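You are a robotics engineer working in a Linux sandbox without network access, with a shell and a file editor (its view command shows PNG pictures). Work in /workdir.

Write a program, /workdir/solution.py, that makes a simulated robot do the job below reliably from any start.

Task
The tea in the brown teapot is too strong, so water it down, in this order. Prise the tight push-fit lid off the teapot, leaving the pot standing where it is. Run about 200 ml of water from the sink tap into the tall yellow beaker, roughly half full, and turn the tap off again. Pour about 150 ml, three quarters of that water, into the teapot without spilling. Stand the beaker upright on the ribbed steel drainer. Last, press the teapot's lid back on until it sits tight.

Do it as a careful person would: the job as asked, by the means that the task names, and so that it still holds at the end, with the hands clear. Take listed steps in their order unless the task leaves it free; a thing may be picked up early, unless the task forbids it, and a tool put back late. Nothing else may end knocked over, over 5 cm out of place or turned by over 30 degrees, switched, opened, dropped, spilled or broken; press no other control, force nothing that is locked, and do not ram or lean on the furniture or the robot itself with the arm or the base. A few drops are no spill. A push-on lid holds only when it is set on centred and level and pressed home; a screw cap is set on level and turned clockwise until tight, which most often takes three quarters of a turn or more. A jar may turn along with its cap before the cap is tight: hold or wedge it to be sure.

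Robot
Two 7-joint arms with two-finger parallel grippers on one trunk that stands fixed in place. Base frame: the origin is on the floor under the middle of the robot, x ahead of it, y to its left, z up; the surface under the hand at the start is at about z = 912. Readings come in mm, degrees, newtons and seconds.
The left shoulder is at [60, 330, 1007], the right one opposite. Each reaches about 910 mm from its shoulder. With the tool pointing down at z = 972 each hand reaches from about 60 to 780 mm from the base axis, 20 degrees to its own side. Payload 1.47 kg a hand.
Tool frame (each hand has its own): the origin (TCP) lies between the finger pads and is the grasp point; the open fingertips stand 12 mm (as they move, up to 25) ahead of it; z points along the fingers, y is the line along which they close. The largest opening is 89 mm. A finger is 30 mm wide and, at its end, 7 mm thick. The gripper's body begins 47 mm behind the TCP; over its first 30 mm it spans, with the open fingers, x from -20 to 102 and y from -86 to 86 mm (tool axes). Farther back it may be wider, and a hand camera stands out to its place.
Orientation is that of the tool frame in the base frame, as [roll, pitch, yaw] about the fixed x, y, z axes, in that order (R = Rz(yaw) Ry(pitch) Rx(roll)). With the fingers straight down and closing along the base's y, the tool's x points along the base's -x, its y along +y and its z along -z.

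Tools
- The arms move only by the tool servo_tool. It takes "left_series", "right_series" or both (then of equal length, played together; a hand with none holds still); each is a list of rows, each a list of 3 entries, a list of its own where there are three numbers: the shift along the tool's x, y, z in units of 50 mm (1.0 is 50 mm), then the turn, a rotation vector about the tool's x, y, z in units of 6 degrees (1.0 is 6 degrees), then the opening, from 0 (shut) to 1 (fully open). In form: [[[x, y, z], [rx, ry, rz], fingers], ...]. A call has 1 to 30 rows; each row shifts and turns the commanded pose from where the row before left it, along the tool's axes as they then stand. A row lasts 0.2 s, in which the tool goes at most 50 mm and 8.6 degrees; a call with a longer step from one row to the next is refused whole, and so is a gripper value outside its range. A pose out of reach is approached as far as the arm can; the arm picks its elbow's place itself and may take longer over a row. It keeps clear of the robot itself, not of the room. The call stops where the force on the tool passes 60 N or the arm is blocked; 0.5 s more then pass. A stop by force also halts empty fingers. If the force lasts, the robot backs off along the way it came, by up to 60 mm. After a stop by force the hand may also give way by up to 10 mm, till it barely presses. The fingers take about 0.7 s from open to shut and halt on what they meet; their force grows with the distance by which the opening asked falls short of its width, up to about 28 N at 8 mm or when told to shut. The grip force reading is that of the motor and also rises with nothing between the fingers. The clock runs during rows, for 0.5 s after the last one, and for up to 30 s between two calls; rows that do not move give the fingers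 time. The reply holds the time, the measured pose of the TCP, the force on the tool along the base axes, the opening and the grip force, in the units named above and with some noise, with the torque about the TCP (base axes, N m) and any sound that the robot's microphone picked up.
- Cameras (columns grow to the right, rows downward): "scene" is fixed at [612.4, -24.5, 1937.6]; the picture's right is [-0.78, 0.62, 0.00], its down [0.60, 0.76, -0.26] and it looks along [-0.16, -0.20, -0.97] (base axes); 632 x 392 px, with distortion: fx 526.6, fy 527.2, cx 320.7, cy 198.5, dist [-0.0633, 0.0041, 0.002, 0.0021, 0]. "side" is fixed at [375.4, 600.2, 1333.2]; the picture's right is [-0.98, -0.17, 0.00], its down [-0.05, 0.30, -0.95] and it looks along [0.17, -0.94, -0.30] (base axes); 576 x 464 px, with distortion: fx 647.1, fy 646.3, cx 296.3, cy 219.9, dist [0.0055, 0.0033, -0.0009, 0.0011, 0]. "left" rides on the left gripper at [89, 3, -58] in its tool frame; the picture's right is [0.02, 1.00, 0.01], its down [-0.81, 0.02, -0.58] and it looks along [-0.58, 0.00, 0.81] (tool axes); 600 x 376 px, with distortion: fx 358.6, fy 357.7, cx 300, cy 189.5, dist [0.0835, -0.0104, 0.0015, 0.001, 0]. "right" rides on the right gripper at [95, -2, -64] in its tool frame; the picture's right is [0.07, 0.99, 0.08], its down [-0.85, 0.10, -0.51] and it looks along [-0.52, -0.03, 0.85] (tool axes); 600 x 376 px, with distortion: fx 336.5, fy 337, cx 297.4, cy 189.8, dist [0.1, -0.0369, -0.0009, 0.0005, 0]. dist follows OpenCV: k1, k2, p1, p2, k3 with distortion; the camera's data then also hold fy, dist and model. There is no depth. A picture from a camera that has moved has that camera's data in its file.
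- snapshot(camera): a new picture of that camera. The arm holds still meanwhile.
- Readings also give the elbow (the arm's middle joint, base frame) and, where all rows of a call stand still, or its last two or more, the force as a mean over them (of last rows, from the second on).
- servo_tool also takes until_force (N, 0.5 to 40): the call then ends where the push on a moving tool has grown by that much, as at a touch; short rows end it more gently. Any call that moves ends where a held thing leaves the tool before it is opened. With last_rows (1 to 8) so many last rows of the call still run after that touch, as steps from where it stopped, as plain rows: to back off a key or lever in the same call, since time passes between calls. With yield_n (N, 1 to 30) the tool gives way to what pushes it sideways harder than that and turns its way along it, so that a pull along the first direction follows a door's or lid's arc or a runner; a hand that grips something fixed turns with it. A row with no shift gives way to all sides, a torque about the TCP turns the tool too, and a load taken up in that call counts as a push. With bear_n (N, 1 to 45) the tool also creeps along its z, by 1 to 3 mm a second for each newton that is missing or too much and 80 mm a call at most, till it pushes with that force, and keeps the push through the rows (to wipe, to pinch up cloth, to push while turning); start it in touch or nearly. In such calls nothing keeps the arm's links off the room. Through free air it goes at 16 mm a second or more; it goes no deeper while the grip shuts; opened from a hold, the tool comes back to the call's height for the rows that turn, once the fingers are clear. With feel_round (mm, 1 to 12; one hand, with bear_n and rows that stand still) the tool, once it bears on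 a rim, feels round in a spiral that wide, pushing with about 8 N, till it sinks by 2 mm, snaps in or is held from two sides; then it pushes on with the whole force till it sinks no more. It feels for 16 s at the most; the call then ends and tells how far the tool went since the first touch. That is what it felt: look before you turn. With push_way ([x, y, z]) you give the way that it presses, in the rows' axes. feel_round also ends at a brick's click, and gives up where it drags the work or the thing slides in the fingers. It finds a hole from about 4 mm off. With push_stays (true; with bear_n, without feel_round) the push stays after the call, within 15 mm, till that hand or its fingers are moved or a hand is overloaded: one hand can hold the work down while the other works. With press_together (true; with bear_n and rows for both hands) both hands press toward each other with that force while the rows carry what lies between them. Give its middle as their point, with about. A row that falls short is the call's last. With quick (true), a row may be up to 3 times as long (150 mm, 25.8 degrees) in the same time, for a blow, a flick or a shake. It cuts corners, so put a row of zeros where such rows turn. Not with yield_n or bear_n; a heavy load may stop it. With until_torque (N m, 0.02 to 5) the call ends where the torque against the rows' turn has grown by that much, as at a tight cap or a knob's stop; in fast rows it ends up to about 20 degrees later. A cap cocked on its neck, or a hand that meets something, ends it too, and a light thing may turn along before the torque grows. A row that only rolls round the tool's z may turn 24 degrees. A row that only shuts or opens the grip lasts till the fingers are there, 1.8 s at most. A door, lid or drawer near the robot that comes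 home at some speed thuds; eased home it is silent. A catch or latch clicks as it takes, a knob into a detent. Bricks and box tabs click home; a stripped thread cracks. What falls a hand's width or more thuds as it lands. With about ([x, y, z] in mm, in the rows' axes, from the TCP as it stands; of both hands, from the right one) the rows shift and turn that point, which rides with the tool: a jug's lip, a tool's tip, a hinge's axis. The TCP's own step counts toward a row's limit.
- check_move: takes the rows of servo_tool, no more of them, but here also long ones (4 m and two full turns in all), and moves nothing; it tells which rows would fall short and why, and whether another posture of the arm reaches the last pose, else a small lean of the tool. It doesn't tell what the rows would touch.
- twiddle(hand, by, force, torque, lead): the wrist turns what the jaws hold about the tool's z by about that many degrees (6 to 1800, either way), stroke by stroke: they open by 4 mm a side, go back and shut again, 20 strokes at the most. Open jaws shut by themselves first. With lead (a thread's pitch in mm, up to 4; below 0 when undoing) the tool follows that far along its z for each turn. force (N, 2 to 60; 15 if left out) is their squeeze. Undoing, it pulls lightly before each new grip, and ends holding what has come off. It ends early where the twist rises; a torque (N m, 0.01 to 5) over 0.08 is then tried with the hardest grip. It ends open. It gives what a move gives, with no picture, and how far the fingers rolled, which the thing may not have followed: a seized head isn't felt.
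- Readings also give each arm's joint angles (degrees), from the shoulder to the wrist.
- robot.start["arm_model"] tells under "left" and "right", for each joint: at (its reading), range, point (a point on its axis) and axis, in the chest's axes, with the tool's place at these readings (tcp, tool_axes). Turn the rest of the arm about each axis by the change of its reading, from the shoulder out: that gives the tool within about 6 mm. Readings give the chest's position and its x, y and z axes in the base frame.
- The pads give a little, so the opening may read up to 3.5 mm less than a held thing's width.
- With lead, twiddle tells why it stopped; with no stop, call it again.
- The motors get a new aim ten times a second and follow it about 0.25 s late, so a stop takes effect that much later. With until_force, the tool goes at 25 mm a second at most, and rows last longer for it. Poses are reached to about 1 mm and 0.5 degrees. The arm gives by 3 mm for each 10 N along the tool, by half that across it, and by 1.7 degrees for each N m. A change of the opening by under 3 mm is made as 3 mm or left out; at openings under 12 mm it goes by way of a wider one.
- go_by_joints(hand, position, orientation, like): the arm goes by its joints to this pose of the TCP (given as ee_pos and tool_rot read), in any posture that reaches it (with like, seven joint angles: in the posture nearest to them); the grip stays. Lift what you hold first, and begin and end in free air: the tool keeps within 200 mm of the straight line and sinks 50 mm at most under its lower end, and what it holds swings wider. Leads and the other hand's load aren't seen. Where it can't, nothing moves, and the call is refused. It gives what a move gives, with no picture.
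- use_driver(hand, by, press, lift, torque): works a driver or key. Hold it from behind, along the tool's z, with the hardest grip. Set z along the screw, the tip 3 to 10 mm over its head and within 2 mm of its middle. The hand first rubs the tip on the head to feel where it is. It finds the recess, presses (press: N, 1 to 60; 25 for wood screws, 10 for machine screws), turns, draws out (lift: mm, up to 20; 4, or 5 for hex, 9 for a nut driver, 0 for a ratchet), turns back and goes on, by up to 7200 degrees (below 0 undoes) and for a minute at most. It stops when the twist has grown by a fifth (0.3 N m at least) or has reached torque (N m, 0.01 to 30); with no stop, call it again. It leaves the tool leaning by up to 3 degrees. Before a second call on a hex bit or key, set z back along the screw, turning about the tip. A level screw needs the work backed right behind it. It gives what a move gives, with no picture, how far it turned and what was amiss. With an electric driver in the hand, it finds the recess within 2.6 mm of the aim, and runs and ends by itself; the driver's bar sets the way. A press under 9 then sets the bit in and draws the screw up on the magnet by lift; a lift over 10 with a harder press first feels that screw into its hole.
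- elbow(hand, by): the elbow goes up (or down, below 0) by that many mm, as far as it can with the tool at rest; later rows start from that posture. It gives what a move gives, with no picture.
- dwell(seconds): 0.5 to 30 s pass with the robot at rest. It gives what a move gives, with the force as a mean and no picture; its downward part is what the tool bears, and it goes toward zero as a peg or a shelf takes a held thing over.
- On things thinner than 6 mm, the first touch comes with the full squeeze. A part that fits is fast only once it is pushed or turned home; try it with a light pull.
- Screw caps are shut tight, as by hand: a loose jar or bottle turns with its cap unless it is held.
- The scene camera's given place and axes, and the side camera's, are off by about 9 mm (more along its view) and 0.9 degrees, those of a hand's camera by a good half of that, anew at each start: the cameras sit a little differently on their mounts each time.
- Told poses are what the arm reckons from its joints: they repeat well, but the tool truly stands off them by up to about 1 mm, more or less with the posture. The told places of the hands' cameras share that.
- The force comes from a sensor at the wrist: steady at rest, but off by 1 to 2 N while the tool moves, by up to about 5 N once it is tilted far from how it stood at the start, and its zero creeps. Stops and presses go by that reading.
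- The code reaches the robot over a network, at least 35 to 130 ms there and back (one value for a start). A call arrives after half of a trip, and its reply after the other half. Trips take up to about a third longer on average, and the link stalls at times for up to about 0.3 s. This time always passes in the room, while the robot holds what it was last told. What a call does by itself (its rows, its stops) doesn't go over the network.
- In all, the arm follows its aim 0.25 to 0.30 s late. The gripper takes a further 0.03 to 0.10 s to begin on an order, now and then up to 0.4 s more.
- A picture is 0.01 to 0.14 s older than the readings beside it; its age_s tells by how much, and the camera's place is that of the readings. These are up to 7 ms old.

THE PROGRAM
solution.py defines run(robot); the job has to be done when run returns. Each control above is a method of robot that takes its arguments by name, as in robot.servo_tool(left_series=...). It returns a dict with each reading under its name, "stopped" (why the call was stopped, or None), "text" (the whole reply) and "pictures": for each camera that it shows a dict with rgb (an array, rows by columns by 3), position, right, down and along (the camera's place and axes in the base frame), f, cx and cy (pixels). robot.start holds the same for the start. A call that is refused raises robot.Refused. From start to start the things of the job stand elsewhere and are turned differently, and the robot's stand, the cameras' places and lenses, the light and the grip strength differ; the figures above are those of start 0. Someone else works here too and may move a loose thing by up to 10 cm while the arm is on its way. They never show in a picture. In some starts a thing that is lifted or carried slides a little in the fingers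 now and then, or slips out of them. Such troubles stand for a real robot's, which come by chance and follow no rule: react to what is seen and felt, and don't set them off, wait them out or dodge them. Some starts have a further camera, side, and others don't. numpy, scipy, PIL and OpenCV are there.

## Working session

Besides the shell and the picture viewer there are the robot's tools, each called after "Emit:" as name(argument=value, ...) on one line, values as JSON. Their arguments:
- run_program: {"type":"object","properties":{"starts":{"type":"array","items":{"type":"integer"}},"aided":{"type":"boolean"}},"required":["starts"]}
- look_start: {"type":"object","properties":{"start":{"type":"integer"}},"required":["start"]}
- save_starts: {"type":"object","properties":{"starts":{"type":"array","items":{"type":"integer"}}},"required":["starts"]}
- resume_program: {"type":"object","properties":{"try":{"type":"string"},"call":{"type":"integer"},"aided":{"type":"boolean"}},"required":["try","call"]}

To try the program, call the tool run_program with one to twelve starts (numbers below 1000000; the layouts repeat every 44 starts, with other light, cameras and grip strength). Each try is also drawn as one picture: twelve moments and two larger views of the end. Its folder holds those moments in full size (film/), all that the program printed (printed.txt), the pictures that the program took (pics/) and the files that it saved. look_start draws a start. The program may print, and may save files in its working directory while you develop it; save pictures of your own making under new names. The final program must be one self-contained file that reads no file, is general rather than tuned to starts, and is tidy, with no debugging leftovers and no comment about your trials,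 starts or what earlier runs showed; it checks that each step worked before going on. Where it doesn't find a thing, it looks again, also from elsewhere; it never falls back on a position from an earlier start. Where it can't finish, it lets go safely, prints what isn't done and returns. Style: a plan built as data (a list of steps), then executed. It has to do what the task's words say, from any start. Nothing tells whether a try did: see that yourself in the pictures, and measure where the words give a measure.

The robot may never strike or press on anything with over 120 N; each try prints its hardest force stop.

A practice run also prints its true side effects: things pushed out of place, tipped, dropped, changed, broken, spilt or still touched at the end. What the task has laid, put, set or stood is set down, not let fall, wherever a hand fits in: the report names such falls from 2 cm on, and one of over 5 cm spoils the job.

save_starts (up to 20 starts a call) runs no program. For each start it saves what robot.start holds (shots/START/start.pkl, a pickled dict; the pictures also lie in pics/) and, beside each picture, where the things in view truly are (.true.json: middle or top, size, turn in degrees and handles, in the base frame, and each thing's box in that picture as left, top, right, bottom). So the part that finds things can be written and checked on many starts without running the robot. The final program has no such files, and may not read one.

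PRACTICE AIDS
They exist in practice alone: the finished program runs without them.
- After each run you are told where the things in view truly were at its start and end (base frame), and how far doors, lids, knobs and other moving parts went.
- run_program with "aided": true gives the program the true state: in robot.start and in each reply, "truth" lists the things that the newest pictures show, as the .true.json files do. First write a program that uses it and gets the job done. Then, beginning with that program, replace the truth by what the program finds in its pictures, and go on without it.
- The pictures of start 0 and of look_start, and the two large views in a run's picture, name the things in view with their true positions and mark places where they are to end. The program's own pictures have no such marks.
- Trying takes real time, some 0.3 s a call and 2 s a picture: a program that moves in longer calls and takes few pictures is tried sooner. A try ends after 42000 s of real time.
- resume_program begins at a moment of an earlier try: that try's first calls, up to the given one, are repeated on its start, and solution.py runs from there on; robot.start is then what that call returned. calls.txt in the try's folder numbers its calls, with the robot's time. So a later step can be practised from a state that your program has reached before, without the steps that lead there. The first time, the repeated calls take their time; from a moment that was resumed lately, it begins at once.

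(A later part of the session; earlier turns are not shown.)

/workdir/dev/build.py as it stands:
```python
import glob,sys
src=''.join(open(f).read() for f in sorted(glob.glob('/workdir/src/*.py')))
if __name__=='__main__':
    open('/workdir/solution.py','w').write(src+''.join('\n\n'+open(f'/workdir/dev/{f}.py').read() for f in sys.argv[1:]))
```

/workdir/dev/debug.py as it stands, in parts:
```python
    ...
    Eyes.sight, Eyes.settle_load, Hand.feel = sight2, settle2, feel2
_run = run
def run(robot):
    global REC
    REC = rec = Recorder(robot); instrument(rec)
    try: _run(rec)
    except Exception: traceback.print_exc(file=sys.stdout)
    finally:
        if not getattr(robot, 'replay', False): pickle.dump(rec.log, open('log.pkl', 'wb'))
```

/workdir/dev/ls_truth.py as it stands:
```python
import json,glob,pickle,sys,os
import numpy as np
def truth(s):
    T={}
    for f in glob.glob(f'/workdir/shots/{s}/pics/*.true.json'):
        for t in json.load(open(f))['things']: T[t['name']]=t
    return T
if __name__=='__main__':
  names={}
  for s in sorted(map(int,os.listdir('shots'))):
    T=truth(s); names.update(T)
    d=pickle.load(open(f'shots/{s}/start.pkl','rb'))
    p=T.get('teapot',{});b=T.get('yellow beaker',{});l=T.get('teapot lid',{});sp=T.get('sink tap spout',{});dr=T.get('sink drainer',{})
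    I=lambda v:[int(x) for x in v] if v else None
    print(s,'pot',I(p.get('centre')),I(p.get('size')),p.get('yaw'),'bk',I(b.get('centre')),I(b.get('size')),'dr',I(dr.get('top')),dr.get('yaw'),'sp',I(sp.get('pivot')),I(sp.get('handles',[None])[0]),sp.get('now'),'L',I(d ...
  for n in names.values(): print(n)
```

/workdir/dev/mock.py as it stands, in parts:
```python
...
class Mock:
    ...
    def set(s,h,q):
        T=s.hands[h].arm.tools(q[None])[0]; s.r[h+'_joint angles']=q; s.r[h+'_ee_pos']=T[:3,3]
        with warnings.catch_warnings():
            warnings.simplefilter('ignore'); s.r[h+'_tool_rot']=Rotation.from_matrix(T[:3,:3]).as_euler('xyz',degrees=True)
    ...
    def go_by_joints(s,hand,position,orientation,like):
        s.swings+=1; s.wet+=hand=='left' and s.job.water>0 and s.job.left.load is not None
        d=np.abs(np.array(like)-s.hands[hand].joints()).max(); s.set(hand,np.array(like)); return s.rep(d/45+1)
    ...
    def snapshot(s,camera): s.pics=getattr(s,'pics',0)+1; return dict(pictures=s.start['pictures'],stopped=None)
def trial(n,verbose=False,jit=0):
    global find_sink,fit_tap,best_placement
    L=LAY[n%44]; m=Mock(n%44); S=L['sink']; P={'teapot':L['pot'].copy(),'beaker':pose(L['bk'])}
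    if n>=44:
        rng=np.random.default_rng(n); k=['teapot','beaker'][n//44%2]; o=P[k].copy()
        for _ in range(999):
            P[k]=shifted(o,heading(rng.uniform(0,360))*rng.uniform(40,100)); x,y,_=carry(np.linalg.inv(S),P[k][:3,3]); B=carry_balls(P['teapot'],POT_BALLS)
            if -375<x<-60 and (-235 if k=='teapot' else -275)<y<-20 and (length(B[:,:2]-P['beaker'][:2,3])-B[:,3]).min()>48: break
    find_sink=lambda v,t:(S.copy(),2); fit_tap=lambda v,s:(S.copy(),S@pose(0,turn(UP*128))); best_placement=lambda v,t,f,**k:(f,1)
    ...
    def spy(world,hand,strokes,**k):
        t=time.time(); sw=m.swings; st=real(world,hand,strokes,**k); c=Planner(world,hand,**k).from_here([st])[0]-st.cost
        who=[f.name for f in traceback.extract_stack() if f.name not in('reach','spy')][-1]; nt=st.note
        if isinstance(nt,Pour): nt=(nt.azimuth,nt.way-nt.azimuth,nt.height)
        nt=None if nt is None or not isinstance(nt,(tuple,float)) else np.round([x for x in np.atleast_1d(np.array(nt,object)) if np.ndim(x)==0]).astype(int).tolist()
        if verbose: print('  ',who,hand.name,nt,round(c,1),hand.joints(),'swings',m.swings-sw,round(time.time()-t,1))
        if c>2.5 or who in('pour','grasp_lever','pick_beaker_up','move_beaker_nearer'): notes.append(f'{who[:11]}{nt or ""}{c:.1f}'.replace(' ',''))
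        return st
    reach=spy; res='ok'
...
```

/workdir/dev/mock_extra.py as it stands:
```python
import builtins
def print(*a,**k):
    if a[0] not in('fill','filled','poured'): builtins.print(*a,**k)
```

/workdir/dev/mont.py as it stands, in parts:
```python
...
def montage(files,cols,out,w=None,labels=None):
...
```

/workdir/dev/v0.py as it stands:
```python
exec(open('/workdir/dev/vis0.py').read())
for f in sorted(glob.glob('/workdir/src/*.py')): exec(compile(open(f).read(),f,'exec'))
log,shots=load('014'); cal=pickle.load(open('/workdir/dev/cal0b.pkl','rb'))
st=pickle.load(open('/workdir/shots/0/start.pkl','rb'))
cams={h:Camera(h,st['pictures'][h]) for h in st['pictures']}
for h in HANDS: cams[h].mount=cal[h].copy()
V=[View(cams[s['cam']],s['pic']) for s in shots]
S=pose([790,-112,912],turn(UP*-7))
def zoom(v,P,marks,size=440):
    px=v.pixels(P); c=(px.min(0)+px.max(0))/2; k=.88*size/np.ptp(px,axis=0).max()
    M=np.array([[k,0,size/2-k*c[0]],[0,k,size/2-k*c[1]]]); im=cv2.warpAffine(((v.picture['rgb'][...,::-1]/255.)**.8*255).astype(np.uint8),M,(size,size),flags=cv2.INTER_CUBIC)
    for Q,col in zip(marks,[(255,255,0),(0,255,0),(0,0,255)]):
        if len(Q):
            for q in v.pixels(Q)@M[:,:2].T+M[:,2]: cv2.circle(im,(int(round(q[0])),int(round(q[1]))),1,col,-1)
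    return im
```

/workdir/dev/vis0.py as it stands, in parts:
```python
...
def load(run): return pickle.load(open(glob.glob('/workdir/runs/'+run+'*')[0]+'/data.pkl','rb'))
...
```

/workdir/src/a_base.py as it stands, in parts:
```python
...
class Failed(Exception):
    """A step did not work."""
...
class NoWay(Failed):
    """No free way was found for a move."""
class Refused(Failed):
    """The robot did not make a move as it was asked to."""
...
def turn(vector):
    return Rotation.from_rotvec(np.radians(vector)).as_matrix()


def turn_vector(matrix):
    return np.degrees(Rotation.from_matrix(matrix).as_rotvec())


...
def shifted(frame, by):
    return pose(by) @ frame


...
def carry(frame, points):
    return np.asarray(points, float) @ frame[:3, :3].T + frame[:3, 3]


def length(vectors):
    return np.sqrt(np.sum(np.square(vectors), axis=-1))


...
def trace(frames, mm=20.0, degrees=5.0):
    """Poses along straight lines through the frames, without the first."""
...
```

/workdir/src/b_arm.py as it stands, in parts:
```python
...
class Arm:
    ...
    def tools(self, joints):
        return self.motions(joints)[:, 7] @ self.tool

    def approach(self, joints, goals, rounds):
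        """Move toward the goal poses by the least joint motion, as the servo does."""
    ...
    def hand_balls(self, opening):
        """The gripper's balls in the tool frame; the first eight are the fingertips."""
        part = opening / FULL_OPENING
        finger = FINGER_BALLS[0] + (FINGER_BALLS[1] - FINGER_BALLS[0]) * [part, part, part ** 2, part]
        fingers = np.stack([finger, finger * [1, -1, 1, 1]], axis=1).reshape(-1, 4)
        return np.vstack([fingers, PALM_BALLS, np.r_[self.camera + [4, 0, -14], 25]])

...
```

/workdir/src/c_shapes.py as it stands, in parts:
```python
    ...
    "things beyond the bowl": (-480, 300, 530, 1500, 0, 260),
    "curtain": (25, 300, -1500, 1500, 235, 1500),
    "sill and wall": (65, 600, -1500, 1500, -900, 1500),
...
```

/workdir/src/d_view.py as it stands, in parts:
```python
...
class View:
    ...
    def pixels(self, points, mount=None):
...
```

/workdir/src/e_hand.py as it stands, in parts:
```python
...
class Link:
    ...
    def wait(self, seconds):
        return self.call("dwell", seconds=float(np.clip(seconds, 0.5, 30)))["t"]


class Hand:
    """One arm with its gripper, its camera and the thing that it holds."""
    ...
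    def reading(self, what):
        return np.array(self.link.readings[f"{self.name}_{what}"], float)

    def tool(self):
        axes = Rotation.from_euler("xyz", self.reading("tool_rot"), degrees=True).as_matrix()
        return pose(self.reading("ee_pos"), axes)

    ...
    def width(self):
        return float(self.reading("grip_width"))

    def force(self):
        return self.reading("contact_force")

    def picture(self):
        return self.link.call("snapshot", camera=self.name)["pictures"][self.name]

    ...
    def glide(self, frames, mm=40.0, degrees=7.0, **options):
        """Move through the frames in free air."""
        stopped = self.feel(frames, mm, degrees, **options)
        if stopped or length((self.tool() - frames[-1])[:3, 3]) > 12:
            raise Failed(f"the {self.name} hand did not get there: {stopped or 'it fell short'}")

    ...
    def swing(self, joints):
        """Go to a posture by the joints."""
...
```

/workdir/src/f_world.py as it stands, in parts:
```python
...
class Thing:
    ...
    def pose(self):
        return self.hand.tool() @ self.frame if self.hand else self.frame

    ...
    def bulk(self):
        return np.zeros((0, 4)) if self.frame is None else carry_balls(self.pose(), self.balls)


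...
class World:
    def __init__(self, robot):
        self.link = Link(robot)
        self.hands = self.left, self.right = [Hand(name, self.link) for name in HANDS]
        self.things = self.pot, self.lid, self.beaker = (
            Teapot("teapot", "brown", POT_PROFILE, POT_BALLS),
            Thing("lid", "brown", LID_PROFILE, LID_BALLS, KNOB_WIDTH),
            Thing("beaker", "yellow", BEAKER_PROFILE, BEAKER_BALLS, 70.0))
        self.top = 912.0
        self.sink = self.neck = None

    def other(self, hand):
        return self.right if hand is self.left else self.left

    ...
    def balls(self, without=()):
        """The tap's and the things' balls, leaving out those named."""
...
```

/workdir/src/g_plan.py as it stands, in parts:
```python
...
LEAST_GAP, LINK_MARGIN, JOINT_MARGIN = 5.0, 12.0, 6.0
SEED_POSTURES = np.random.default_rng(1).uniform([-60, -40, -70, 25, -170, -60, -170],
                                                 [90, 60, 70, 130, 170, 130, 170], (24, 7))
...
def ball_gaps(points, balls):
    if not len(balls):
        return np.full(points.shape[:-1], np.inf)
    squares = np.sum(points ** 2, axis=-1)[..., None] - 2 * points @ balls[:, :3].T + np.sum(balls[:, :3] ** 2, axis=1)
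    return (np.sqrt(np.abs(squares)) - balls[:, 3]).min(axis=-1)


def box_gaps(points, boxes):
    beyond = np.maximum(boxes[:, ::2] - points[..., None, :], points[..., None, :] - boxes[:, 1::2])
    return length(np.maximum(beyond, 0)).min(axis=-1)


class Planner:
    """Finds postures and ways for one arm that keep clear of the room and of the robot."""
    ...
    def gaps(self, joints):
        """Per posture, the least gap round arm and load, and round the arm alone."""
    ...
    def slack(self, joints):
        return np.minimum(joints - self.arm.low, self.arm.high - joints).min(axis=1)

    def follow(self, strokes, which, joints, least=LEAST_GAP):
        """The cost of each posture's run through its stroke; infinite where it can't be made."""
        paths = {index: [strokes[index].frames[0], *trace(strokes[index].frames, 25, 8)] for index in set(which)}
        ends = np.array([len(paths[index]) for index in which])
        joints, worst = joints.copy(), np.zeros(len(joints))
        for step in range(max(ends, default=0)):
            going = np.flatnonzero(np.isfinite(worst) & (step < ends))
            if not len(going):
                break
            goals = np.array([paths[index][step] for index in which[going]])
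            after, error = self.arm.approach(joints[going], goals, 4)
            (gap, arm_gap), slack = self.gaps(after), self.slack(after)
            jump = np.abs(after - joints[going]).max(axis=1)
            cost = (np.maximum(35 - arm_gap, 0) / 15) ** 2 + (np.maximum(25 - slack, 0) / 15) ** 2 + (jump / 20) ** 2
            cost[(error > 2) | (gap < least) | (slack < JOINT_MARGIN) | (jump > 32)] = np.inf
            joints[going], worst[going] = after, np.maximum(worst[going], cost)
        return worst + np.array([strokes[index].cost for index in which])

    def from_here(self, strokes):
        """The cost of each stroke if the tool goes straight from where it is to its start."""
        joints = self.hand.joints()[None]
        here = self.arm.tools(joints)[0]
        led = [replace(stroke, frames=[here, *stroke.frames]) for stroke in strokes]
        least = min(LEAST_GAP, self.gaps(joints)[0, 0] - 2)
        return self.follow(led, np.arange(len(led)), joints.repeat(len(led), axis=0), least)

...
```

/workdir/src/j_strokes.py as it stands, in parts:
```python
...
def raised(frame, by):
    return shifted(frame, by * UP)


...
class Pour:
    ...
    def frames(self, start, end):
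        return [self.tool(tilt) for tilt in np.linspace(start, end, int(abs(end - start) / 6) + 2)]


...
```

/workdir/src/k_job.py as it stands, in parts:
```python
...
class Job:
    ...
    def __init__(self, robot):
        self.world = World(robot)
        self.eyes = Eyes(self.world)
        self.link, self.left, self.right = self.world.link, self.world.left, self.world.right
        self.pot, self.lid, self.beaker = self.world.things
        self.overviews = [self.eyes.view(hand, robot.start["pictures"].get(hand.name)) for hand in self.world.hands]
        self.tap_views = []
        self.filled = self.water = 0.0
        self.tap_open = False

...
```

```bash
cd /workdir && python - <<'EOF'
s=open('src/g_plan.py').read()
a=s.index('    def follow(self'); 
s=s[:a]+'''    def follow(self, ways, which, joints, least=LEAST_GAP):
        """Run each posture along its way; gives the costs (infinite if barred) and the last postures."""
        paths = {index: [ways[index][0], *trace(ways[index], 25, 8)] for index in set(which)}
        ends = np.array([len(paths[index]) for index in which])
        joints, worst = joints.copy(), np.zeros(len(joints))
        for step in range(max(ends, default=0)):
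            going = np.flatnonzero(np.isfinite(worst) & (step < ends))
            if not len(going):
                break
            goals = np.array([paths[index][step] for index in which[going]])
            after, error = self.arm.approach(joints[going], goals, 4)
            (gap, arm_gap), slack = self.gaps(after), self.slack(after)
            jump = np.abs(after - joints[going]).max(axis=1)
            strains = [(35 - arm_gap) / 15, (25 - slack) / 15, jump / 20, (after[:, 3] - 130) / 20]
            cost = np.sum(np.maximum(strains, 0) ** 2, axis=0)
            cost[(error > 2) | (gap < least) | (slack < JOINT_MARGIN) | (jump > 32)] = np.inf
            joints[going], worst[going] = after, np.maximum(worst[going], cost)
        return worst, joints

    def postures(self, strokes):
        """Rows of (cost, stroke, posture at its start) for all ways found, the best first."""
        now = self.hand.joints()
        seeds = np.vstack([now, SEED_POSTURES])
        which = np.arange(len(strokes)).repeat(len(seeds))
        goals = np.array([stroke.frames[0] for stroke in strokes])[which]
        joints, error = self.arm.approach(np.tile(seeds, (len(strokes), 1)), goals, 24)
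        usable = (error < 1) & (self.slack(joints) > JOINT_MARGIN)
        which, joints = which[usable], joints[usable]
        costs, _ = self.follow([stroke.frames for stroke in strokes], which, joints)
        costs += np.array([stroke.cost for stroke in strokes])[which] + length(joints - now) / 200
        return [(costs[i], strokes[which[i]], joints[i]) for i in np.argsort(costs) if np.isfinite(costs[i])]

    def least_gap(self):
        """The gap to keep on leaving the present posture, which may itself be a tight one."""
        return min(LEAST_GAP, self.gaps(self.hand.joints()[None])[0, 0] - 2)

    def route(self, goal):
        """Postures with free joint moves between them from here to the goal, by two random trees."""
        start, least = self.hand.joints(), self.least_gap()

        def farthest(source, target):
            line = np.linspace(source, target, int(np.abs(target - source).max() / 2.5) + 2)
            needed = np.minimum(least + 0.6 * np.minimum(length(line - start), length(line - goal)), 25)
            barred = np.flatnonzero(self.gaps(line)[0] < needed)
            return line[max(barred[0] - 3, 0)] if len(barred) else target

        def grow(tree, target):
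            way = min(tree, key=lambda way: length(way[-1] - target))
            tree.append([*way, farthest(way[-1], target)])
            return tree[-1]

        trees, target = [[[start]], [[goal]]], goal
        for _ in range(80 if self.gaps(goal[None])[0, 0] > least else 0):
            out = grow(trees[0], target)
            back = grow(trees[1], out[-1])
            if back[-1] is out[-1]:
                way, route = (out + back[::-1] if out[0] is start else back + out[::-1]), [0]
                while route[-1] < len(way) - 1:
                    later = range(len(way) - 1, route[-1], -1)
                    route.append(next((i for i in later if farthest(way[route[-1]], way[i]) is way[i]), later[-1]))
                return [way[i] for i in route]
            trees.reverse()
            target = start + self.random.uniform() * (goal - start) + self.random.normal(0, 30, 7)
            target = np.clip(target, self.arm.low + JOINT_MARGIN, self.arm.high - JOINT_MARGIN)
        return None

    def hops(self, start, end):
        """Split a joint move into parts in which the tool keeps near a straight line."""
        places = self.arm.tools(np.linspace(start, end, 11))[:, :3, 3]
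        sag = min(places[0, 2], places[-1, 2]) - places[:, 2].min()
        if sag < 25 and length(places - np.linspace(places[0], places[-1], 11)).max() < 120:
            return [end]
        return self.hops(start, (start + end) / 2) + self.hops((start + end) / 2, end)


def lead_in(here, there, detour):
    """The tool's way between two poses: straight, over a height, or through a shifted midpoint."""
    if detour is None:
        return [here, there]
    if np.isscalar(detour):
        top = max(here[2, 3], there[2, 3]) + detour
        return [here, *(shifted(end, (top - end[2, 3]) * UP) for end in (here, there)), there]
    half_turn = turn(turn_vector(there[:3, :3] @ here[:3, :3].T) / 2)
    return [here, pose((here + there)[:3, 3] / 2 + detour, half_turn @ here[:3, :3]), there]


def best_glide(mover, planner, strokes):
    """(cost, stroke, way there) for the best stroke that the servo reaches from the present posture."""
    joints = mover.hand.joints()[None]
    here, best = mover.arm.tools(joints)[0], (np.inf, None, None)
    for rank, detour in enumerate(DETOURS):
        hopeful = [stroke for stroke in strokes if stroke.cost + 1.5 * rank < best[0]]
        if not hopeful:
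            break
        leads = [lead_in(here, stroke.frames[0], detour) for stroke in hopeful]
        costs, starts = mover.follow(leads, np.arange(len(leads)), joints.repeat(len(leads), axis=0), mover.least_gap())
        free = np.flatnonzero(np.isfinite(costs))
        costs = 0.5 * costs + 0.2 * rank + [stroke.cost for stroke in hopeful]
        costs[free] += planner.follow([stroke.frames for stroke in hopeful], free, starts[free])[0]
        if costs.min() < best[0]:
            best = (costs.min(), hopeful[costs.argmin()], leads[costs.argmin()][1:])
    return best


def reach(world, hand, strokes, **surroundings):
    """Choose the best of the strokes, bring the hand to its start and give that stroke back.

    The surroundings are the Planner's options for the stroke itself. Water is carried by the servo
    alone, since a move by the joints would tip it.
    """
    wet = hand.load is world.beaker and world.water > 0
    for _ in range(4):
        planner, mover = Planner(world, hand, **surroundings), Planner(world, hand)
        cost, stroke, lead = best_glide(mover, planner, strokes)
        rivals = [] if wet else [rival for rival in strokes if rival.cost + 1.2 < cost]
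        options = [row for row in planner.postures(rivals)[:6] if row[0] + 0.8 < cost] if rivals else []
        routes = ((rival, mover.route(joints)) for _, rival, joints in options)
        stroke, route = next((pair for pair in routes if pair[1]), (stroke, None))
        if stroke is None:
            break
        if route is None:
            hand.glide(lead, *((22, 5) if wet else (40, 7)))
            return stroke
        try:
            for start, end in zip(route, route[1:]):
                for joints in mover.hops(start, end):
                    hand.swing(joints)
            return stroke
        except Refused:
            continue
    raise NoWay(f"the {hand.name} hand has no free way")
'''
s=s.replace('''SEED_POSTURES =''','''DETOURS = [None, 0, (-130, 0, 0), 80, (-250, 0, 60), (-100, 150, 40), (60, 0, 120)]
SEED_POSTURES =''',1)
open('src/g_plan.py','w').write(s)
s=open('src/f_world.py').read()
s=s.replace("        self.top = 912.0\n","        self.top, self.water = 912.0, 0.0\n")
open('src/f_world.py','w').write(s)
s=open('src/k_job.py').read()
s=s.replace("self.filled = self.water = 0.0","self.filled = 0.0").replace("self.water","self.world.water")
open('src/k_job.py','w').write(s)
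s=open('dev/mock.py').read()
s=s.replace("c=Planner(world,hand,**k).from_here([st])[0]-st.cost","c=Planner(world,hand,**k).follow([st.frames],np.array([0]),hand.joints()[None])[0][0]").replace("s.job.water","s.job.world.water")
s=s.replace("round(time.time()-t,1))\n        if c>","round(time.time()-t,1),why(world,hand,st,k))\n        if c>")
s=s.replace("t=time.time(); sw=m.swings; st=real(world,hand,strokes,**k); c=","""t=time.time(); sw=m.swings
        try: st=real(world,hand,strokes,**k)
        except NoWay:
            if verbose:
                for x in strokes[::max(1,len(strokes)//12)]: print('   no',x.note if isinstance(x.note,tuple) else '',why(world,hand,x,k))
            raise
        c=""")
s=s.replace("def trial(",'''def why(world,hand,st,k):
    p=Planner(world,hand,**k); q=hand.joints()[None]; best=(99,); path=[st.frames[0]]+trace(st.frames,15,5); q,_=p.arm.approach(q,path[0][None],30); em=0
    allb=['teapot','lid','beaker','tap','lever']; wo=list(k.get('without',()))+([hand.load.name] if hand.load else [])
    for i,T in enumerate(path):
        q,e=p.arm.approach(q,T[None],6); em=max(em,e[0]); c,r=p.arm.balls(q,p.hand_balls); c=c[0]; r=r+p.margins
        G={n:ball_gaps(c,world.balls([x for x in allb if x!=n])) for n in allb if n not in wo}; G['other']=ball_gaps(c,world.other(hand).bulk())-8
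        if world.sink is not None: G.update({n:box_gaps(carry(np.linalg.inv(world.sink),c),np.array([b])) for n,b in KITCHEN.items()})
        for n,g in G.items():
            g=g-r; g[p.own:]+=np.where(g[p.own:]>5,99,0); j=g.argmin(); nl=len(p.arm.link_balls)
            best=min(best,(round(g[j]),n,f'link{p.arm.carriers[j]}' if j<nl else str(p.hand_balls[j-nl].round().astype(int)),f'{i}/{len(path)}'))
    return best,round(em)
def trial(''')
open('dev/mock.py','w').write(s)
EOF
timeout 550 python dev/mock.py "[0,2,20]" v | grep -v "watch\|park"
```

```text
Traceback (most recent call last):
  File "/workdir/dev/mock.py", line 90, in <module>
    for n in eval(sys.argv[1]): trial(n,len(sys.argv)>2)
                                ~~~~~^^^^^^^^^^^^^^^^^^^
  File "/workdir/dev/mock.py", line 85, in trial
    step.action(job)
    ~~~~~~~~~~~^^^^^
  File "/workdir/src/k_job.py", line 35, in survey
    self.overviews.append(self.eyes.watch(hand, np.array([640, 0, world.top]), azimuths, [55, 62], [580, 640]))
                          ~~~~~~~~~~~~~~~^^^^^^^^^^^^^^^^^^^^^^^^^^^^^^^^^^^^^^^^^^^^^^^^^^^^^^^^^^^^^^^^^^^^^
  File "/workdir/src/i_eyes.py", line 38, in watch
    reach(self.world, hand, strokes)
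    ~~~~~^^^^^^^^^^^^^^^^^^^^^^^^^^^
  File "/workdir/dev/mock.py", line 79, in spy
    if verbose: print('  ',who,hand.name,nt,round(c,1),hand.joints(),'swings',m.swings-sw,round(time.time()-t,1),why(world,hand,st,k))
                                                                                                                 ~~~^^^^^^^^^^^^^^^^^
  File "/workdir/dev/mock.py", line 43, in why
    best=min(best,(round(g[j]),n,f'link{p.arm.carriers[j]}' if j<nl else str(p.hand_balls[j-nl].round().astype(int)),f'{i}/{len(path)}'))
                   ~~~~~^^^^^^
OverflowError: cannot convert float infinity to integer
```

```bash
cd /workdir && sed -i 's/round(g\[j\]),n/round(min(g[j],98)),n/' dev/mock.py && timeout 550 python dev/mock.py "[0,2,20]" v | grep -v "watch\|park"
```

```text
   grasp_knob right [15, 12] 0.3 [ 3.7 14.6 14.  66.8 -4.  87.   2.2] swings 0 0.1 ((73, 'tap', '[ 99  -2 -79  25]', '6/8'), 0)
   lay_lid_down right None 3.6 [ -7.7 -16.    4.  106.9  10.5  81.5 -51.8] swings 0 1.1 ((7, 'dish rack', '[ -42    0 -112   22]', '13/14'), 0)
   pick_beaker_up left [-90, 15] 0.5 [  33.4   -6.7    5.9  124.6   95.    48.9 -114.2] swings 0 0.1 ((39, 'drainer and worktop', '[-42   0 -92  22]', '13/24'), 0)
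   hold_under_tap left None 0.5 [  24.1   -3.3   -4.1  116.9  108.5   22.3 -116.1] swings 0 0.1 ((55, "bowl's back", '[ -8 -38  10   8]', '17/18'), 0)
   no (0, 20) ((-34, 'teapot', '[ -42    0 -112   22]', '12/13'), 0)
   no (0, 30) ((-15, 'teapot', '[-42   0 -92  22]', '13/14'), 0)
   no (0, 40) ((3, 'curtain', '[ 99  -2 -79  25]', '9/13'), 0)
   no (0, 50) ((-20, 'curtain', '[ 99  -2 -79  25]', '10/14'), 0)
   no (10, 20) ((-35, 'teapot', '[ -42    0 -112   22]', '11/12'), 0)
   no (10, 30) ((-17, 'teapot', '[-42   0 -92  22]', '12/13'), 0)
   no (10, 40) ((1, 'teapot', '[-42   0 -92  22]', '13/14'), 0)
   no (10, 50) ((-19, 'curtain', '[ 99  -2 -79  25]', '10/14'), 0)
   no (20, 20) ((-32, 'teapot', '[-42   0 -92  22]', '12/13'), 0)
   no (20, 30) ((-16, 'teapot', '[-42   0 -92  22]', '12/13'), 0)
   no (20, 40) ((2, 'teapot', '[-42   0 -92  22]', '13/14'), 0)
   no (20, 50) ((-18, 'curtain', '[ 99  -2 -79  25]', '10/14'), 0)
   no (30, 20) ((-27, 'teapot', '[ -42    0 -112   22]', '11/12'), 0)
   no (30, 30) ((-9, 'teapot', '[-42   0 -92  22]', '13/14'), 0)
   no (30, 40) ((4, 'curtain', '[ 99  -2 -79  25]', '10/14'), 0)
   no (30, 50) ((-16, 'curtain', '[ 99  -2 -79  25]', '10/14'), 0)
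0 FAIL grasp_lever ['reach', 'spy']: the right hand has no free way t62 c33 p16 sw0 wet0 cpu4 lay_lid_dow3.6 pick_beaker[-90,15]0.5
   grasp_knob right [13, 0] 0.4 [  6.4  20.7  10.5  54.8  -3.8 104.8   2. ] swings 0 0.1 ((98, 'beaker', '[ -8 -27  14   8]', '0/8'), 0)
   lay_lid_down right None 2.3 [ 20.7  39.9  14.6  31.2  -9.9 109.6   3. ] swings 0 0.5 ((12, 'teapot', '[  0  58 -55  14]', '13/14'), 0)
   pick_beaker_up left [-90, 15] 0.5 [  25.4   -3.5  -13.2  121.4   81.3   72.  -115.1] swings 0 0.2 ((45, 'drainer and worktop', '[-42   0 -92  22]', '13/24'), 0)
   hold_under_tap left None 0.5 [  25.    -7.5  -12.1  121.9  104.6   26.4 -115.4] swings 0 0.1 ((57, "bowl's back", '[ -8 -38  10   8]', '18/19'), 0)
   grasp_lever right [10, 30] 2.1 [-17.4   9.4  37.4 104.4 -64.5  17.2  65.8] swings 0 0.5 ((22, 'tap', '[  8 -21  15   8]', '11/14'), 0)
   pour left [-75, -65, 36] 4.0 [  34.4   26.6   -2.2   81.4   88.6   41.1 -100.2] swings 0 1.2 ((5, 'teapot', '[ 8 38 10  8]', '20/31'), 0)
   stand_beaker left None 0.5 [  28.8   -7.2   -3.8  121.9   85.4   61.1 -110.3] swings 0 0.3 ((41, 'drainer and worktop', '[-42   0 -92  22]', '11/25'), 0)
   grasp_knob right [56, 0] 1.8 [ 11.3  27.4  21.1  68.7  -9.5  85.5 -24.7] swings 1 0.6 ((15, 'drainer and worktop', '[-8 27 14  8]', '7/8'), 0)
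   press_lid_on right [13] 0.3 [ 3.  16.  13.3 68.7 -3.7 95.7  2.3] swings 0 0.1 ((94, 'dish rack', '[  0  36 -24  17]', '5/6'), 0)
2 ok t245 c161 p28 sw1 wet0 cpu7 pick_beaker[-90,15]0.5 grasp_lever[10,30]2.1 pour[-75,-65,36]4.0
   grasp_knob right [10, 36] 0.3 [ 38.   18.9 -36.1  75.6  15.9  53.2  -8.4] swings 0 0.2 ((29, 'curtain', '[ 94   0 -78  25]', '0/8'), 0)
   lay_lid_down right None 0.4 [ 55.3 -18.1 -32.1 112.6 -44.5  70.9  75.2] swings 0 0.4 ((27, 'drainer and worktop', '[-8 27 14  8]', '13/14'), 0)
   pick_beaker_up left [-90, 15] 0.5 [   7.3   -7.2   10.6  124.9   85.5   68.2 -114.3] swings 0 0.2 ((44, 'drainer and worktop', '[-42   0 -92  22]', '13/24'), 0)
   hold_under_tap left None 0.5 [   5.8   -2.1   10.8  115.8  106.8   24.7 -114.6] swings 0 0.1 ((49, "bowl's back", '[ -8 -38  10   8]', '18/19'), 0)
   grasp_lever right [10, 30] 4.0 [ 75.2  14.  -63.9 110.7  -6.    4.   20.7] swings 0 0.6 ((6, 'teapot', '[-8 24  0  9]', '13/14'), 0)
   pour left [-45, 65, 56] 2.8 [ 43.5  41.2   6.1  68.2  42.7  -6.  -45.6] swings 0 1.3 ((10, 'teapot', '[  8 -38  10   8]', '30/31'), 0)
   stand_beaker left None 0.3 [100.7  16.3 -31.4 105.1  97.1 -53.  -65.1] swings 0 0.3 ((39, 'drainer and worktop', '[-42   0 -92  22]', '11/25'), 0)
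   grasp_knob right [-26, 36] 2.1 [ 44.  -21.  -29.5 131.5 -46.9  46.9  67. ] swings 0 0.3 ((15, 'drainer and worktop', '[-8 27 14  8]', '7/8'), 0)
   press_lid_on right [10] 0.3 [ 44.5  19.  -42.5  83.6  19.3  46.8 -10.9] swings 0 0.0 ((29, 'curtain', '[ 94   0 -78  25]', '0/6'), 0)
20 ok t251 c162 p28 sw2 wet0 cpu6 pick_beaker[-90,15]0.5 grasp_lever[10,30]4.0 pour[-45,65,56]2.8
```

```bash
cd /workdir && sed -i 's/POT_BALLS = .*/POT_BALLS = np.vstack([(0, 0, 48, 74), ball_ring(41, 86, 27, 12), ball_ring(39, 113, 7, 20),\n                       POT_ARMS, POT_ARMS * [-1, 1, 1, 1]])/' src/c_shapes.py && cat > /tmp/t11.py <<'EOF'
exec(open('/workdir/dev/v0.py').read())
ims=[]
Y,Z=np.meshgrid(np.arange(150,-350,-1.),np.arange(400,170,-1.))
for x in (50,90,130):
  for i in (8,9,15,18):
    v=V[i]; px=v.pixels(carry(S,np.stack([0*Y+x,Y,Z],-1))).astype(np.float32); im=cv2.remap(v.picture['rgb'][...,::-1],px[...,0],px[...,1],cv2.INTER_LINEAR)
    for y in range(-300,101,100):
        for z in (200,250,300,350): cv2.drawMarker(im,(150-y,400-z),(0,200,0),0,8,1)
    ims.append(im)
montage(ims,4,'/tmp/a.png',420)
EOF
python /tmp/t11.py; python dev/build.py debug
```

```text
(no output)
```

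View /tmp/a.png

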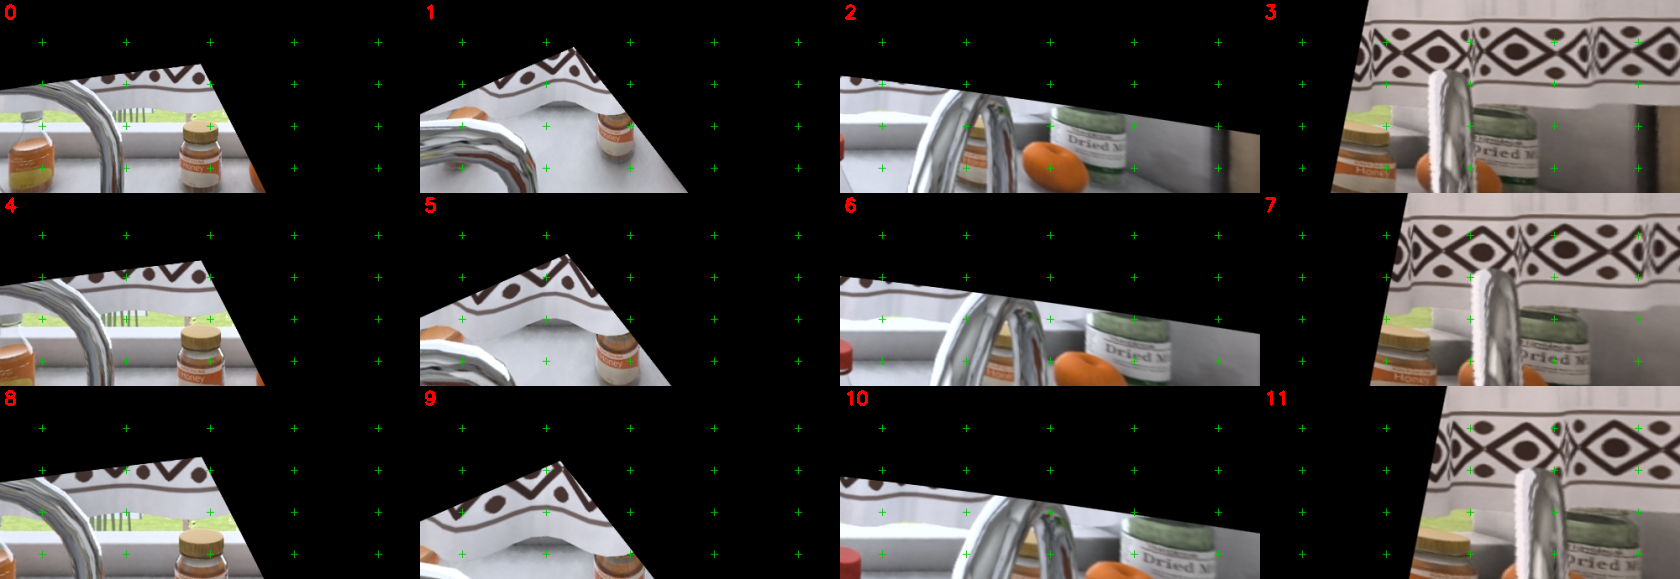

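Emit:
run_program(starts=[2], aided=true)

```text
start 2: the program ran to its end; ended at 236 s after 145 calls; force stops 0; side effects: teapot/cap is still touched; picture: runs/015_start2/film.png
truly, at the start (base frame, mm): teapot middle [583.0, -207.0, 970.0], turned -5.0 degrees; yellow beaker middle [495.0, -44.0, 971.0], turned 143.0 degrees; teapot lid middle [585.0, -207.0, 1045.0], turned -5.0 degrees; dinner plate middle [565.0, -405.0, 1050.0], turned -95.0 degrees; dinner plate middle [561.0, -444.0, 1040.0], turned -95.0 degrees; steel side plate middle [558.0, -484.0, 1029.0], turned -95.0 degrees; sink tap spout middle [752.0, 18.0, 1162.0], turned to -52.0 degrees (shut 0.0, open 60.0)
truly, at the end (base frame, mm): teapot middle [581.0, -204.0, 970.0], turned -5.0 degrees; yellow beaker middle [429.0, -98.0, 971.0], turned -173.0 degrees; teapot lid middle [584.0, -203.0, 1044.0], turned -35.0 degrees; dinner plate middle [565.0, -405.0, 1050.0], turned -95.0 degrees; sink tap lever middle [787.0, -103.0, 983.0], turned to 0.0 degrees (shut 0.0, open 40.0); dinner plate middle [561.0, -444.0, 1040.0], turned -95.0 degrees; scouring pad box middle [812.0, -292.0, 979.0], turned -121.0 degrees; steel side plate middle [558.0, -484.0, 1029.0], turned -95.0 degrees; sink tap spout middle [752.0, 18.0, 1162.0], turned to -52.0 degrees (shut 0.0, open 60.0); dinner plate middle [554.0, -530.0, 1049.0], turned -95.0 degrees; honey jar middle [935.0, -162.0, 1069.0], turned -149.0 degrees; narrow serving board middle [831.0, -458.0, 1052.0], turned -95.0 degrees; orange middle [952.0, -256.0, 1053.0]; dried mint jar middle [946.0, -357.0, 1092.0], turned -39.0 degrees; dried mint jar lid middle [946.0, -357.0, 1157.0], turned -39.0 degrees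; dish rack middle [550.0, -581.0, 977.0], turned -95.0 degrees
truly, parts that move: sink tap spout turns from 0 (shut) to 60 (open) degrees: -52 at the start, -52 to -52 on the way, -52 at the end; sink tap lever turns from 0 (shut) to 40 (open) degrees: 0 at the start, 0 to 5.8 on the way, 0 at the end
ker 1 0.1 [-75.3   0.1  21.6] lean 0.9 (array([ 0.3, -0.6, -1.2]), 1)
fill 120.2 9.0 142.71151885830784 146.656 7.123255623103228 [ 7.5 -1.5  0.8]
  .load 82 beaker 1 0.1 [-75.3   0.1  21.5] lean 0.8 (array([ 0.3, -0.6, -1.2]), 1)
fill 122.1 9.0 159.02140672782875 164.592 7.296775299690915 [ 7.3 -1.8  0.6]
  .load 84 beaker 1 0.1 [-75.3   0.1  21.6] lean 0.8 (array([ 0.3, -0.6, -1.3]), 1)
fill 123.7 9.0 168.19571865443424 171.696 7.320944241867315 [ 7.2 -1.9  0.5]
  # 90 ['shut_tap'] servo_tool right stopped in row 1 (right hand): force l None [-4.5, -0.1, 1.8]
  .load 92 beaker 1 0.4 [-75.3   0.1  21.2] lean 0.7 (array([ 0.5, -0.6, -1.2]), 1)
  .load 94 beaker 1 0.3 [-75.4   0.1  20.9] lean 0.7 (array([ 0.5, -0.5, -1.1]), 1)
filled 199.88 200.008
  .sight 96 teapot right True [ 585.2 -205.5  908.9] stand 1 (array([ 0.9, -0.3, -0.1]), 0)
  .sight 102 teapot right True [ 586.4 -200.7  908.8] stand 3 (array([ 2.1,  4.5, -0.2]), 0)
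  .load 103 beaker 2 0.9 [-75.9   0.7  21.2] lean 34.9 (array([ 0.4, -0.5, -0.4]), 36)
  .load 109 beaker 1 1.4 [-76.5   0.8  21.3] lean 58.2 (array([ 0.1, -0.2, -1. ]), 59)
poured 74.0 68.888
  .load 115 beaker 1 0.7 [-76.8   0.9  20.8] lean 58.3 (array([ 0.3,  0. , -1.1]), 59)
poured 76.69800000000001 50.480000000000004
  # 120 ['touch_down'] servo_tool left stopped in row 9 (left hand): force li None [1.0, 2.2, 2.2]
  .sight 123 beaker left True [429.1 -98.5 908.9] stand 4 (array([ 0.1, -0.5,  0.4]), 0)
  .sight 127 teapot right True [ 585.7 -202.6  909.2] stand 3 (array([1.5, 2.6, 0.2]), 0)
  .sight 129 lid right True [600.7 -67.1 908.6] stand 2 (array([ 0.7,  1.9, -0.4]), 0)
  .sight 133 lid right True [600.6 -67.5 908.8] stand 2 (array([ 0.6,  1.5, -0.2]), 0)
  .sight 135 lid right True [600.7 -67.9 908.8] stand 2 (array([ 0.7,  1.1, -0.2]), 0)
  .load 139 lid 1 2.1 [-1.5 -0.6 40.3] lean 1.0 (array([2.1, 0.6, 2.2]), 0)
  .sight 141 teapot right True [ 585.6 -203.5  909.1] stand 3 (array([1.3, 1.7, 0.1]), 0)
  .sight 143 teapot right True [ 585.5 -203.6  909.3] stand 3 (array([1.2, 1.6, 0.3]), 0)
  # 145 ['press_lid_on'] servo_tool right stopped in row 14 (right hand): force  None [0.1, 0.6, -0.9]
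Traceback (most recent call last):
  File "solution.py", line 1584, in run
    try: _run(rec)
         ~~~~^^^^^
  File "solution.py", line 1536, in run
    step.action(job)
    ~~~~~~~~~~~^^^^^
  File "solution.py", line 1367, in press_lid_on
    raise Failed("the lid did not snap home")
<run_path>.Failed: the lid did not snap home
```

```bash
cd /workdir && sed -i 's/"curtain": (25, 300, -1500, 1500, 235, 1500)/"curtain": (35, 300, -1500, 1500, 262, 1500)/' src/c_shapes.py; wc -l solution.py; sed 's/array//g' runs/015_start2/printed.txt | head -62 | grep -v "load [5-8]"; tail -3 runs/015_start2/calls.txt | cut -c1-200
```

```text
1587 solution.py
  .sight 4 beaker left True [496.8 -50.7 910.6] stand 0 (([ 1.8, -6.7,  2.1]), 0)
  .sight 4 beaker right True [501.8 -43.4 906.6] stand 0 (([ 6.8,  0.6, -1.9]), 0)
  .sight 4 beaker left True [497.6 -44.5 906.9] stand 0 (([ 2.6, -0.5, -1.6]), 0)
  .sight 4 beaker right True [494.1 -43.  911.3] stand 0 (([-0.9,  1. ,  2.8]), 0)
  .sight 4 teapot left False [ 583.5 -205.2  911.3] stand None (([-1.8,  2. ,  2.3]), 0)
  .sight 4 teapot right True [ 584.5 -208.7  911.4] stand 1 (([-0.8, -1.5,  2.4]), 0)
  .sight 4 teapot left True [ 586.8 -207.9  910.3] stand 1 (([ 1.5, -0.7,  1.3]), 0)
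  .sight 4 teapot right False [ 586.8 -207.9  910.3] stand None (([ 1.5, -0.7,  1.3]), 0)
  #drift 5 left [-50.  -46.5  89.6 118.  100.9 -24.4 -47.5] [-50.  -72.9  77.6 128.4  78.6   1.3  -9.7]
  .sight 8 beaker left True [492.7 -43.1 911.4] stand 0 (([-2.3,  0.9,  2.9]), 0)
  .sight 13 beaker right True [493.3 -43.2 910.9] stand 0 (([-1.7,  0.8,  2.4]), 0)
  .sight 15 teapot right True [ 584.6 -206.6  910.8] stand 1 (([-0.7,  0.6,  1.8]), 0)
  .sight 22 teapot right True [ 584.8 -206.7  909.2] stand 1 (([-0.5,  0.5,  0.2]), 0)
  .sight 24 teapot right True [ 584.8 -206.7  908.6] stand 1 (([-0.4,  0.5, -0.4]), 0)
  # 26 ['grasp_knob'] servo_tool right  pop [0.1, 0.0, 0.6]
  .sight 29 teapot right True [ 584.6 -206.3  908.7] stand 1 (([ 0.3, -1.1, -0.3]), 0)
  # 32 ['touch_down'] servo_tool right stopped in row 8 (right hand): force l None [0.1, 0.0, 0.4]
  .sight 35 lid right True [601.2 -68.3 908.6] stand 2 (([ 1.2,  0.7, -0.4]), 0)
  .sight 39 beaker left True [494.2 -43.4 908.6] stand 0 (([-0.8,  0.6,  0.1]), 0)
  .sight 42 beaker left True [494.5 -43.5 908.3] stand 0 (([-0.5,  0.5, -0.2]), 0)
  .sight 44 beaker left True [494.6 -43.5 908.4] stand 0 (([-0.4,  0.5, -0.1]), 0)
  .sight 46 beaker left True [494.6 -43.6 908.4] stand 0 (([-0.4,  0.4, -0.1]), 0)
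  .load 49 beaker 1 1.2 [-75.2   0.5  21.3] lean 0.4 (([ 0.2, -0.1, -1.2]), 1)
fill 95.6 7.0 7.135575942915377 43.368 0.0 [10.3 -1.4  0.3]
fill 98.3 7.0 9.17431192660549 39.704 0.7550874013667139 [ 9.7 -1.5  0.3]
fill 101.0 7.0 14.271151885830776 39.536 1.321402952391738 [ 9.4 -1.5  0.2]
fill 104.5 9.0 28.54230377166156 35.08 0.0 [10.3 -1.6  0.5]
fill 107.1 9.0 47.910295616717626 53.336 7.44922763271383 [ 9.8 -1.6  0.5]
fill 109.8 9.0 66.25891946992864 72.688 7.114288713849792 [ 9.3 -1.8  0.4]
fill 112.5 9.0 82.56880733944953 90.56 6.7550376288266785 [ 8.6 -1.9  0.6]
fill 115.1 9.0 100.91743119266054 111.2 6.743444841473594 [ 8.1 -1.8  0.7]
fill 117.8 9.0 122.32415902140673 131.568 6.91197652792112 [ 7.9 -2.   0.5]
fill 120.2 9.0 142.71151885830784 146.656 7.123255623103228 [ 7.5 -1.5  0.8]
fill 122.1 9.0 159.02140672782875 164.592 7.296775299690915 [ 7.3 -1.8  0.6]
fill 123.7 9.0 168.19571865443424 171.696 7.320944241867315 [ 7.2 -1.9  0.5]
  # 90 ['shut_tap'] servo_tool right stopped in row 1 (right hand): force l None [-4.5, -0.1, 1.8]
  .load 92 beaker 1 0.4 [-75.3   0.1  21.2] lean 0.7 (([ 0.5, -0.6, -1.2]), 1)
  .load 94 beaker 1 0.3 [-75.4   0.1  20.9] lean 0.7 (([ 0.5, -0.5, -1.1]), 1)
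filled 199.88 200.008
  .sight 96 teapot right True [ 585.2 -205.5  908.9] stand 1 (([ 0.9, -0.3, -0.1]), 0)
  .sight 102 teapot right True [ 586.4 -200.7  908.8] stand 3 (([ 2.1,  4.5, -0.2]), 0)
  .load 103 beaker 2 0.9 [-75.9   0.7  21.2] lean 34.9 (([ 0.4, -0.5, -0.4]), 36)
  .load 109 beaker 1 1.4 [-76.5   0.8  21.3] lean 58.2 (([ 0.1, -0.2, -1. ]), 59)
poured 74.0 68.888
  .load 115 beaker 1 0.7 [-76.8   0.9  20.8] lean 58.3 (([ 0.3,  0. , -1.1]), 59)
poured 76.69800000000001 50.480000000000004
  # 120 ['touch_down'] servo_tool left stopped in row 9 (left hand): force li None [1.0, 2.2, 2.2]
  .sight 123 beaker left True [429.1 -98.5 908.9] stand 4 (([ 0.1, -0.5,  0.4]), 0)
  .sight 127 teapot right True [ 585.7 -202.6  909.2] stand 3 (([1.5, 2.6, 0.2]), 0)
  .sight 129 lid right True [600.7 -67.1 908.6] stand 2 (([ 0.7,  1.9, -0.4]), 0)
143 231.2 s snapshot
144 232.5 s servo_tool
145 235.9 s servo_tool
```

View /workdir/runs/015_start2/film.png

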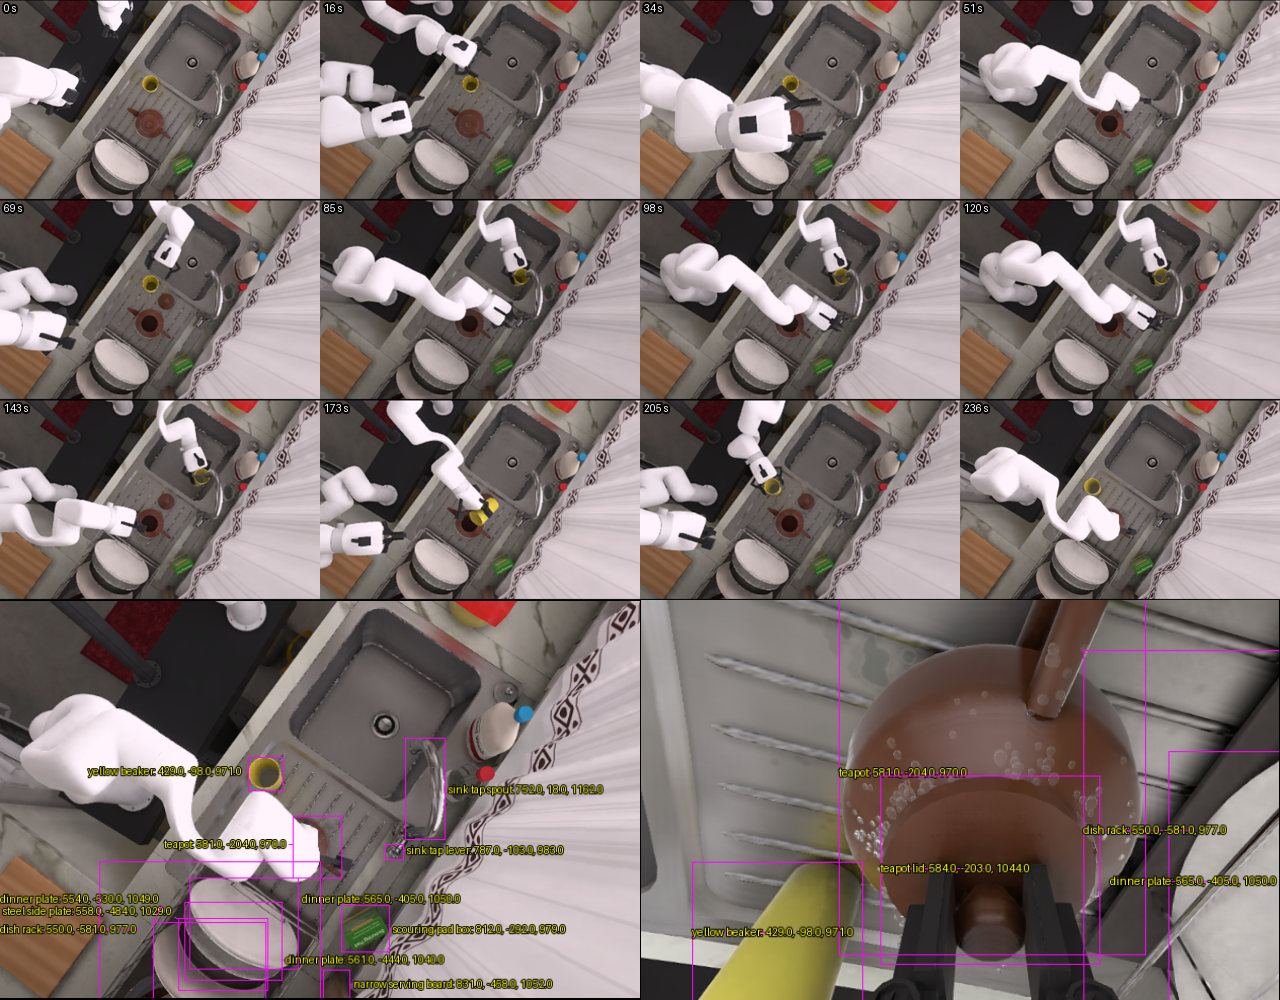

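```bash
cd /workdir && python - <<'EOF'
s=open('dev/debug.py').read()
s=s.replace("_run = run\n",'''class Replay:
    def __init__(s, robot, path, n):
        s.robot, s.old, s.i = robot, pickle.load(open(path, 'rb'))[:n + 1], 0
        s.start = s.old[0][2]; s.Refused = robot.Refused if robot else type('R', (Exception,), {}); s.replay = robot is None
    def __getattr__(s, name):
        def call(**k):
            s.i += 1
            if s.i >= len(s.old):
                if s.robot is None: raise SystemExit('replay over')
                if s.i == len(s.old): sys.stdout = s.out; print('--- live')
                return getattr(s.robot, name)(**k)
            if s.old[s.i][0] != name: raise SystemExit(f'diverged at {s.i}: {name} for {s.old[s.i][0]}')
            if isinstance(s.old[s.i][2], str): raise s.Refused(s.old[s.i][2])
            return s.old[s.i][2]
        return call
RESUME = None
_run = run
''')
s=s.replace("    global REC\n","    global REC\n    if RESUME:\n        import io\n        robot = Replay(robot, *RESUME); robot.out = sys.stdout; sys.stdout = io.StringIO()\n")
open('dev/debug.py','w').write(s)
EOF
cat > dev/x1.py <<'EOF'
RESUME=('/workdir/runs/015_start2/log.pkl',144)
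_feel=Hand.feel
def feel3(s,frames,*a,**k):
    if k.get('until_force')==12:
        print(frames[-1][:3,3]+[0,0,10])
        _feel(s,[raised(s.tool(),-7)])
        for i in range(16):
            _feel(s,[raised(s.tool(),-1)]); print(s.tool()[:3,3],s.force(),s.reading('ft_torque')*100,s.width())
            if s.force()[2]>15: break
        s.link.wait(1)
        for i in range(10):
            _feel(s,[raised(s.tool(),1.5)]); print(s.tool()[:3,3],s.force(),s.reading('ft_torque')*100,s.width())
        raise Failed('x')
    return _feel(s,frames,*a,**k)
Hand.feel=feel3
EOF
git init -q . 2>/dev/null; printf 'runs\nshots\npics\nstart0\n*.pkl\n' > .gitignore; git add -A >/dev/null 2>&1; git -c user.name=a -c user.email=a@b commit -qm first 2>&1 | tail -1
python dev/build.py debug x1; sed -i 's/"curtain": (35, 300, -1500, 1500, 262, 1500)/"curtain": (25, 300, -1500, 1500, 235, 1500)/' solution.py
```

```text
bash: line 155: git: command not found
```

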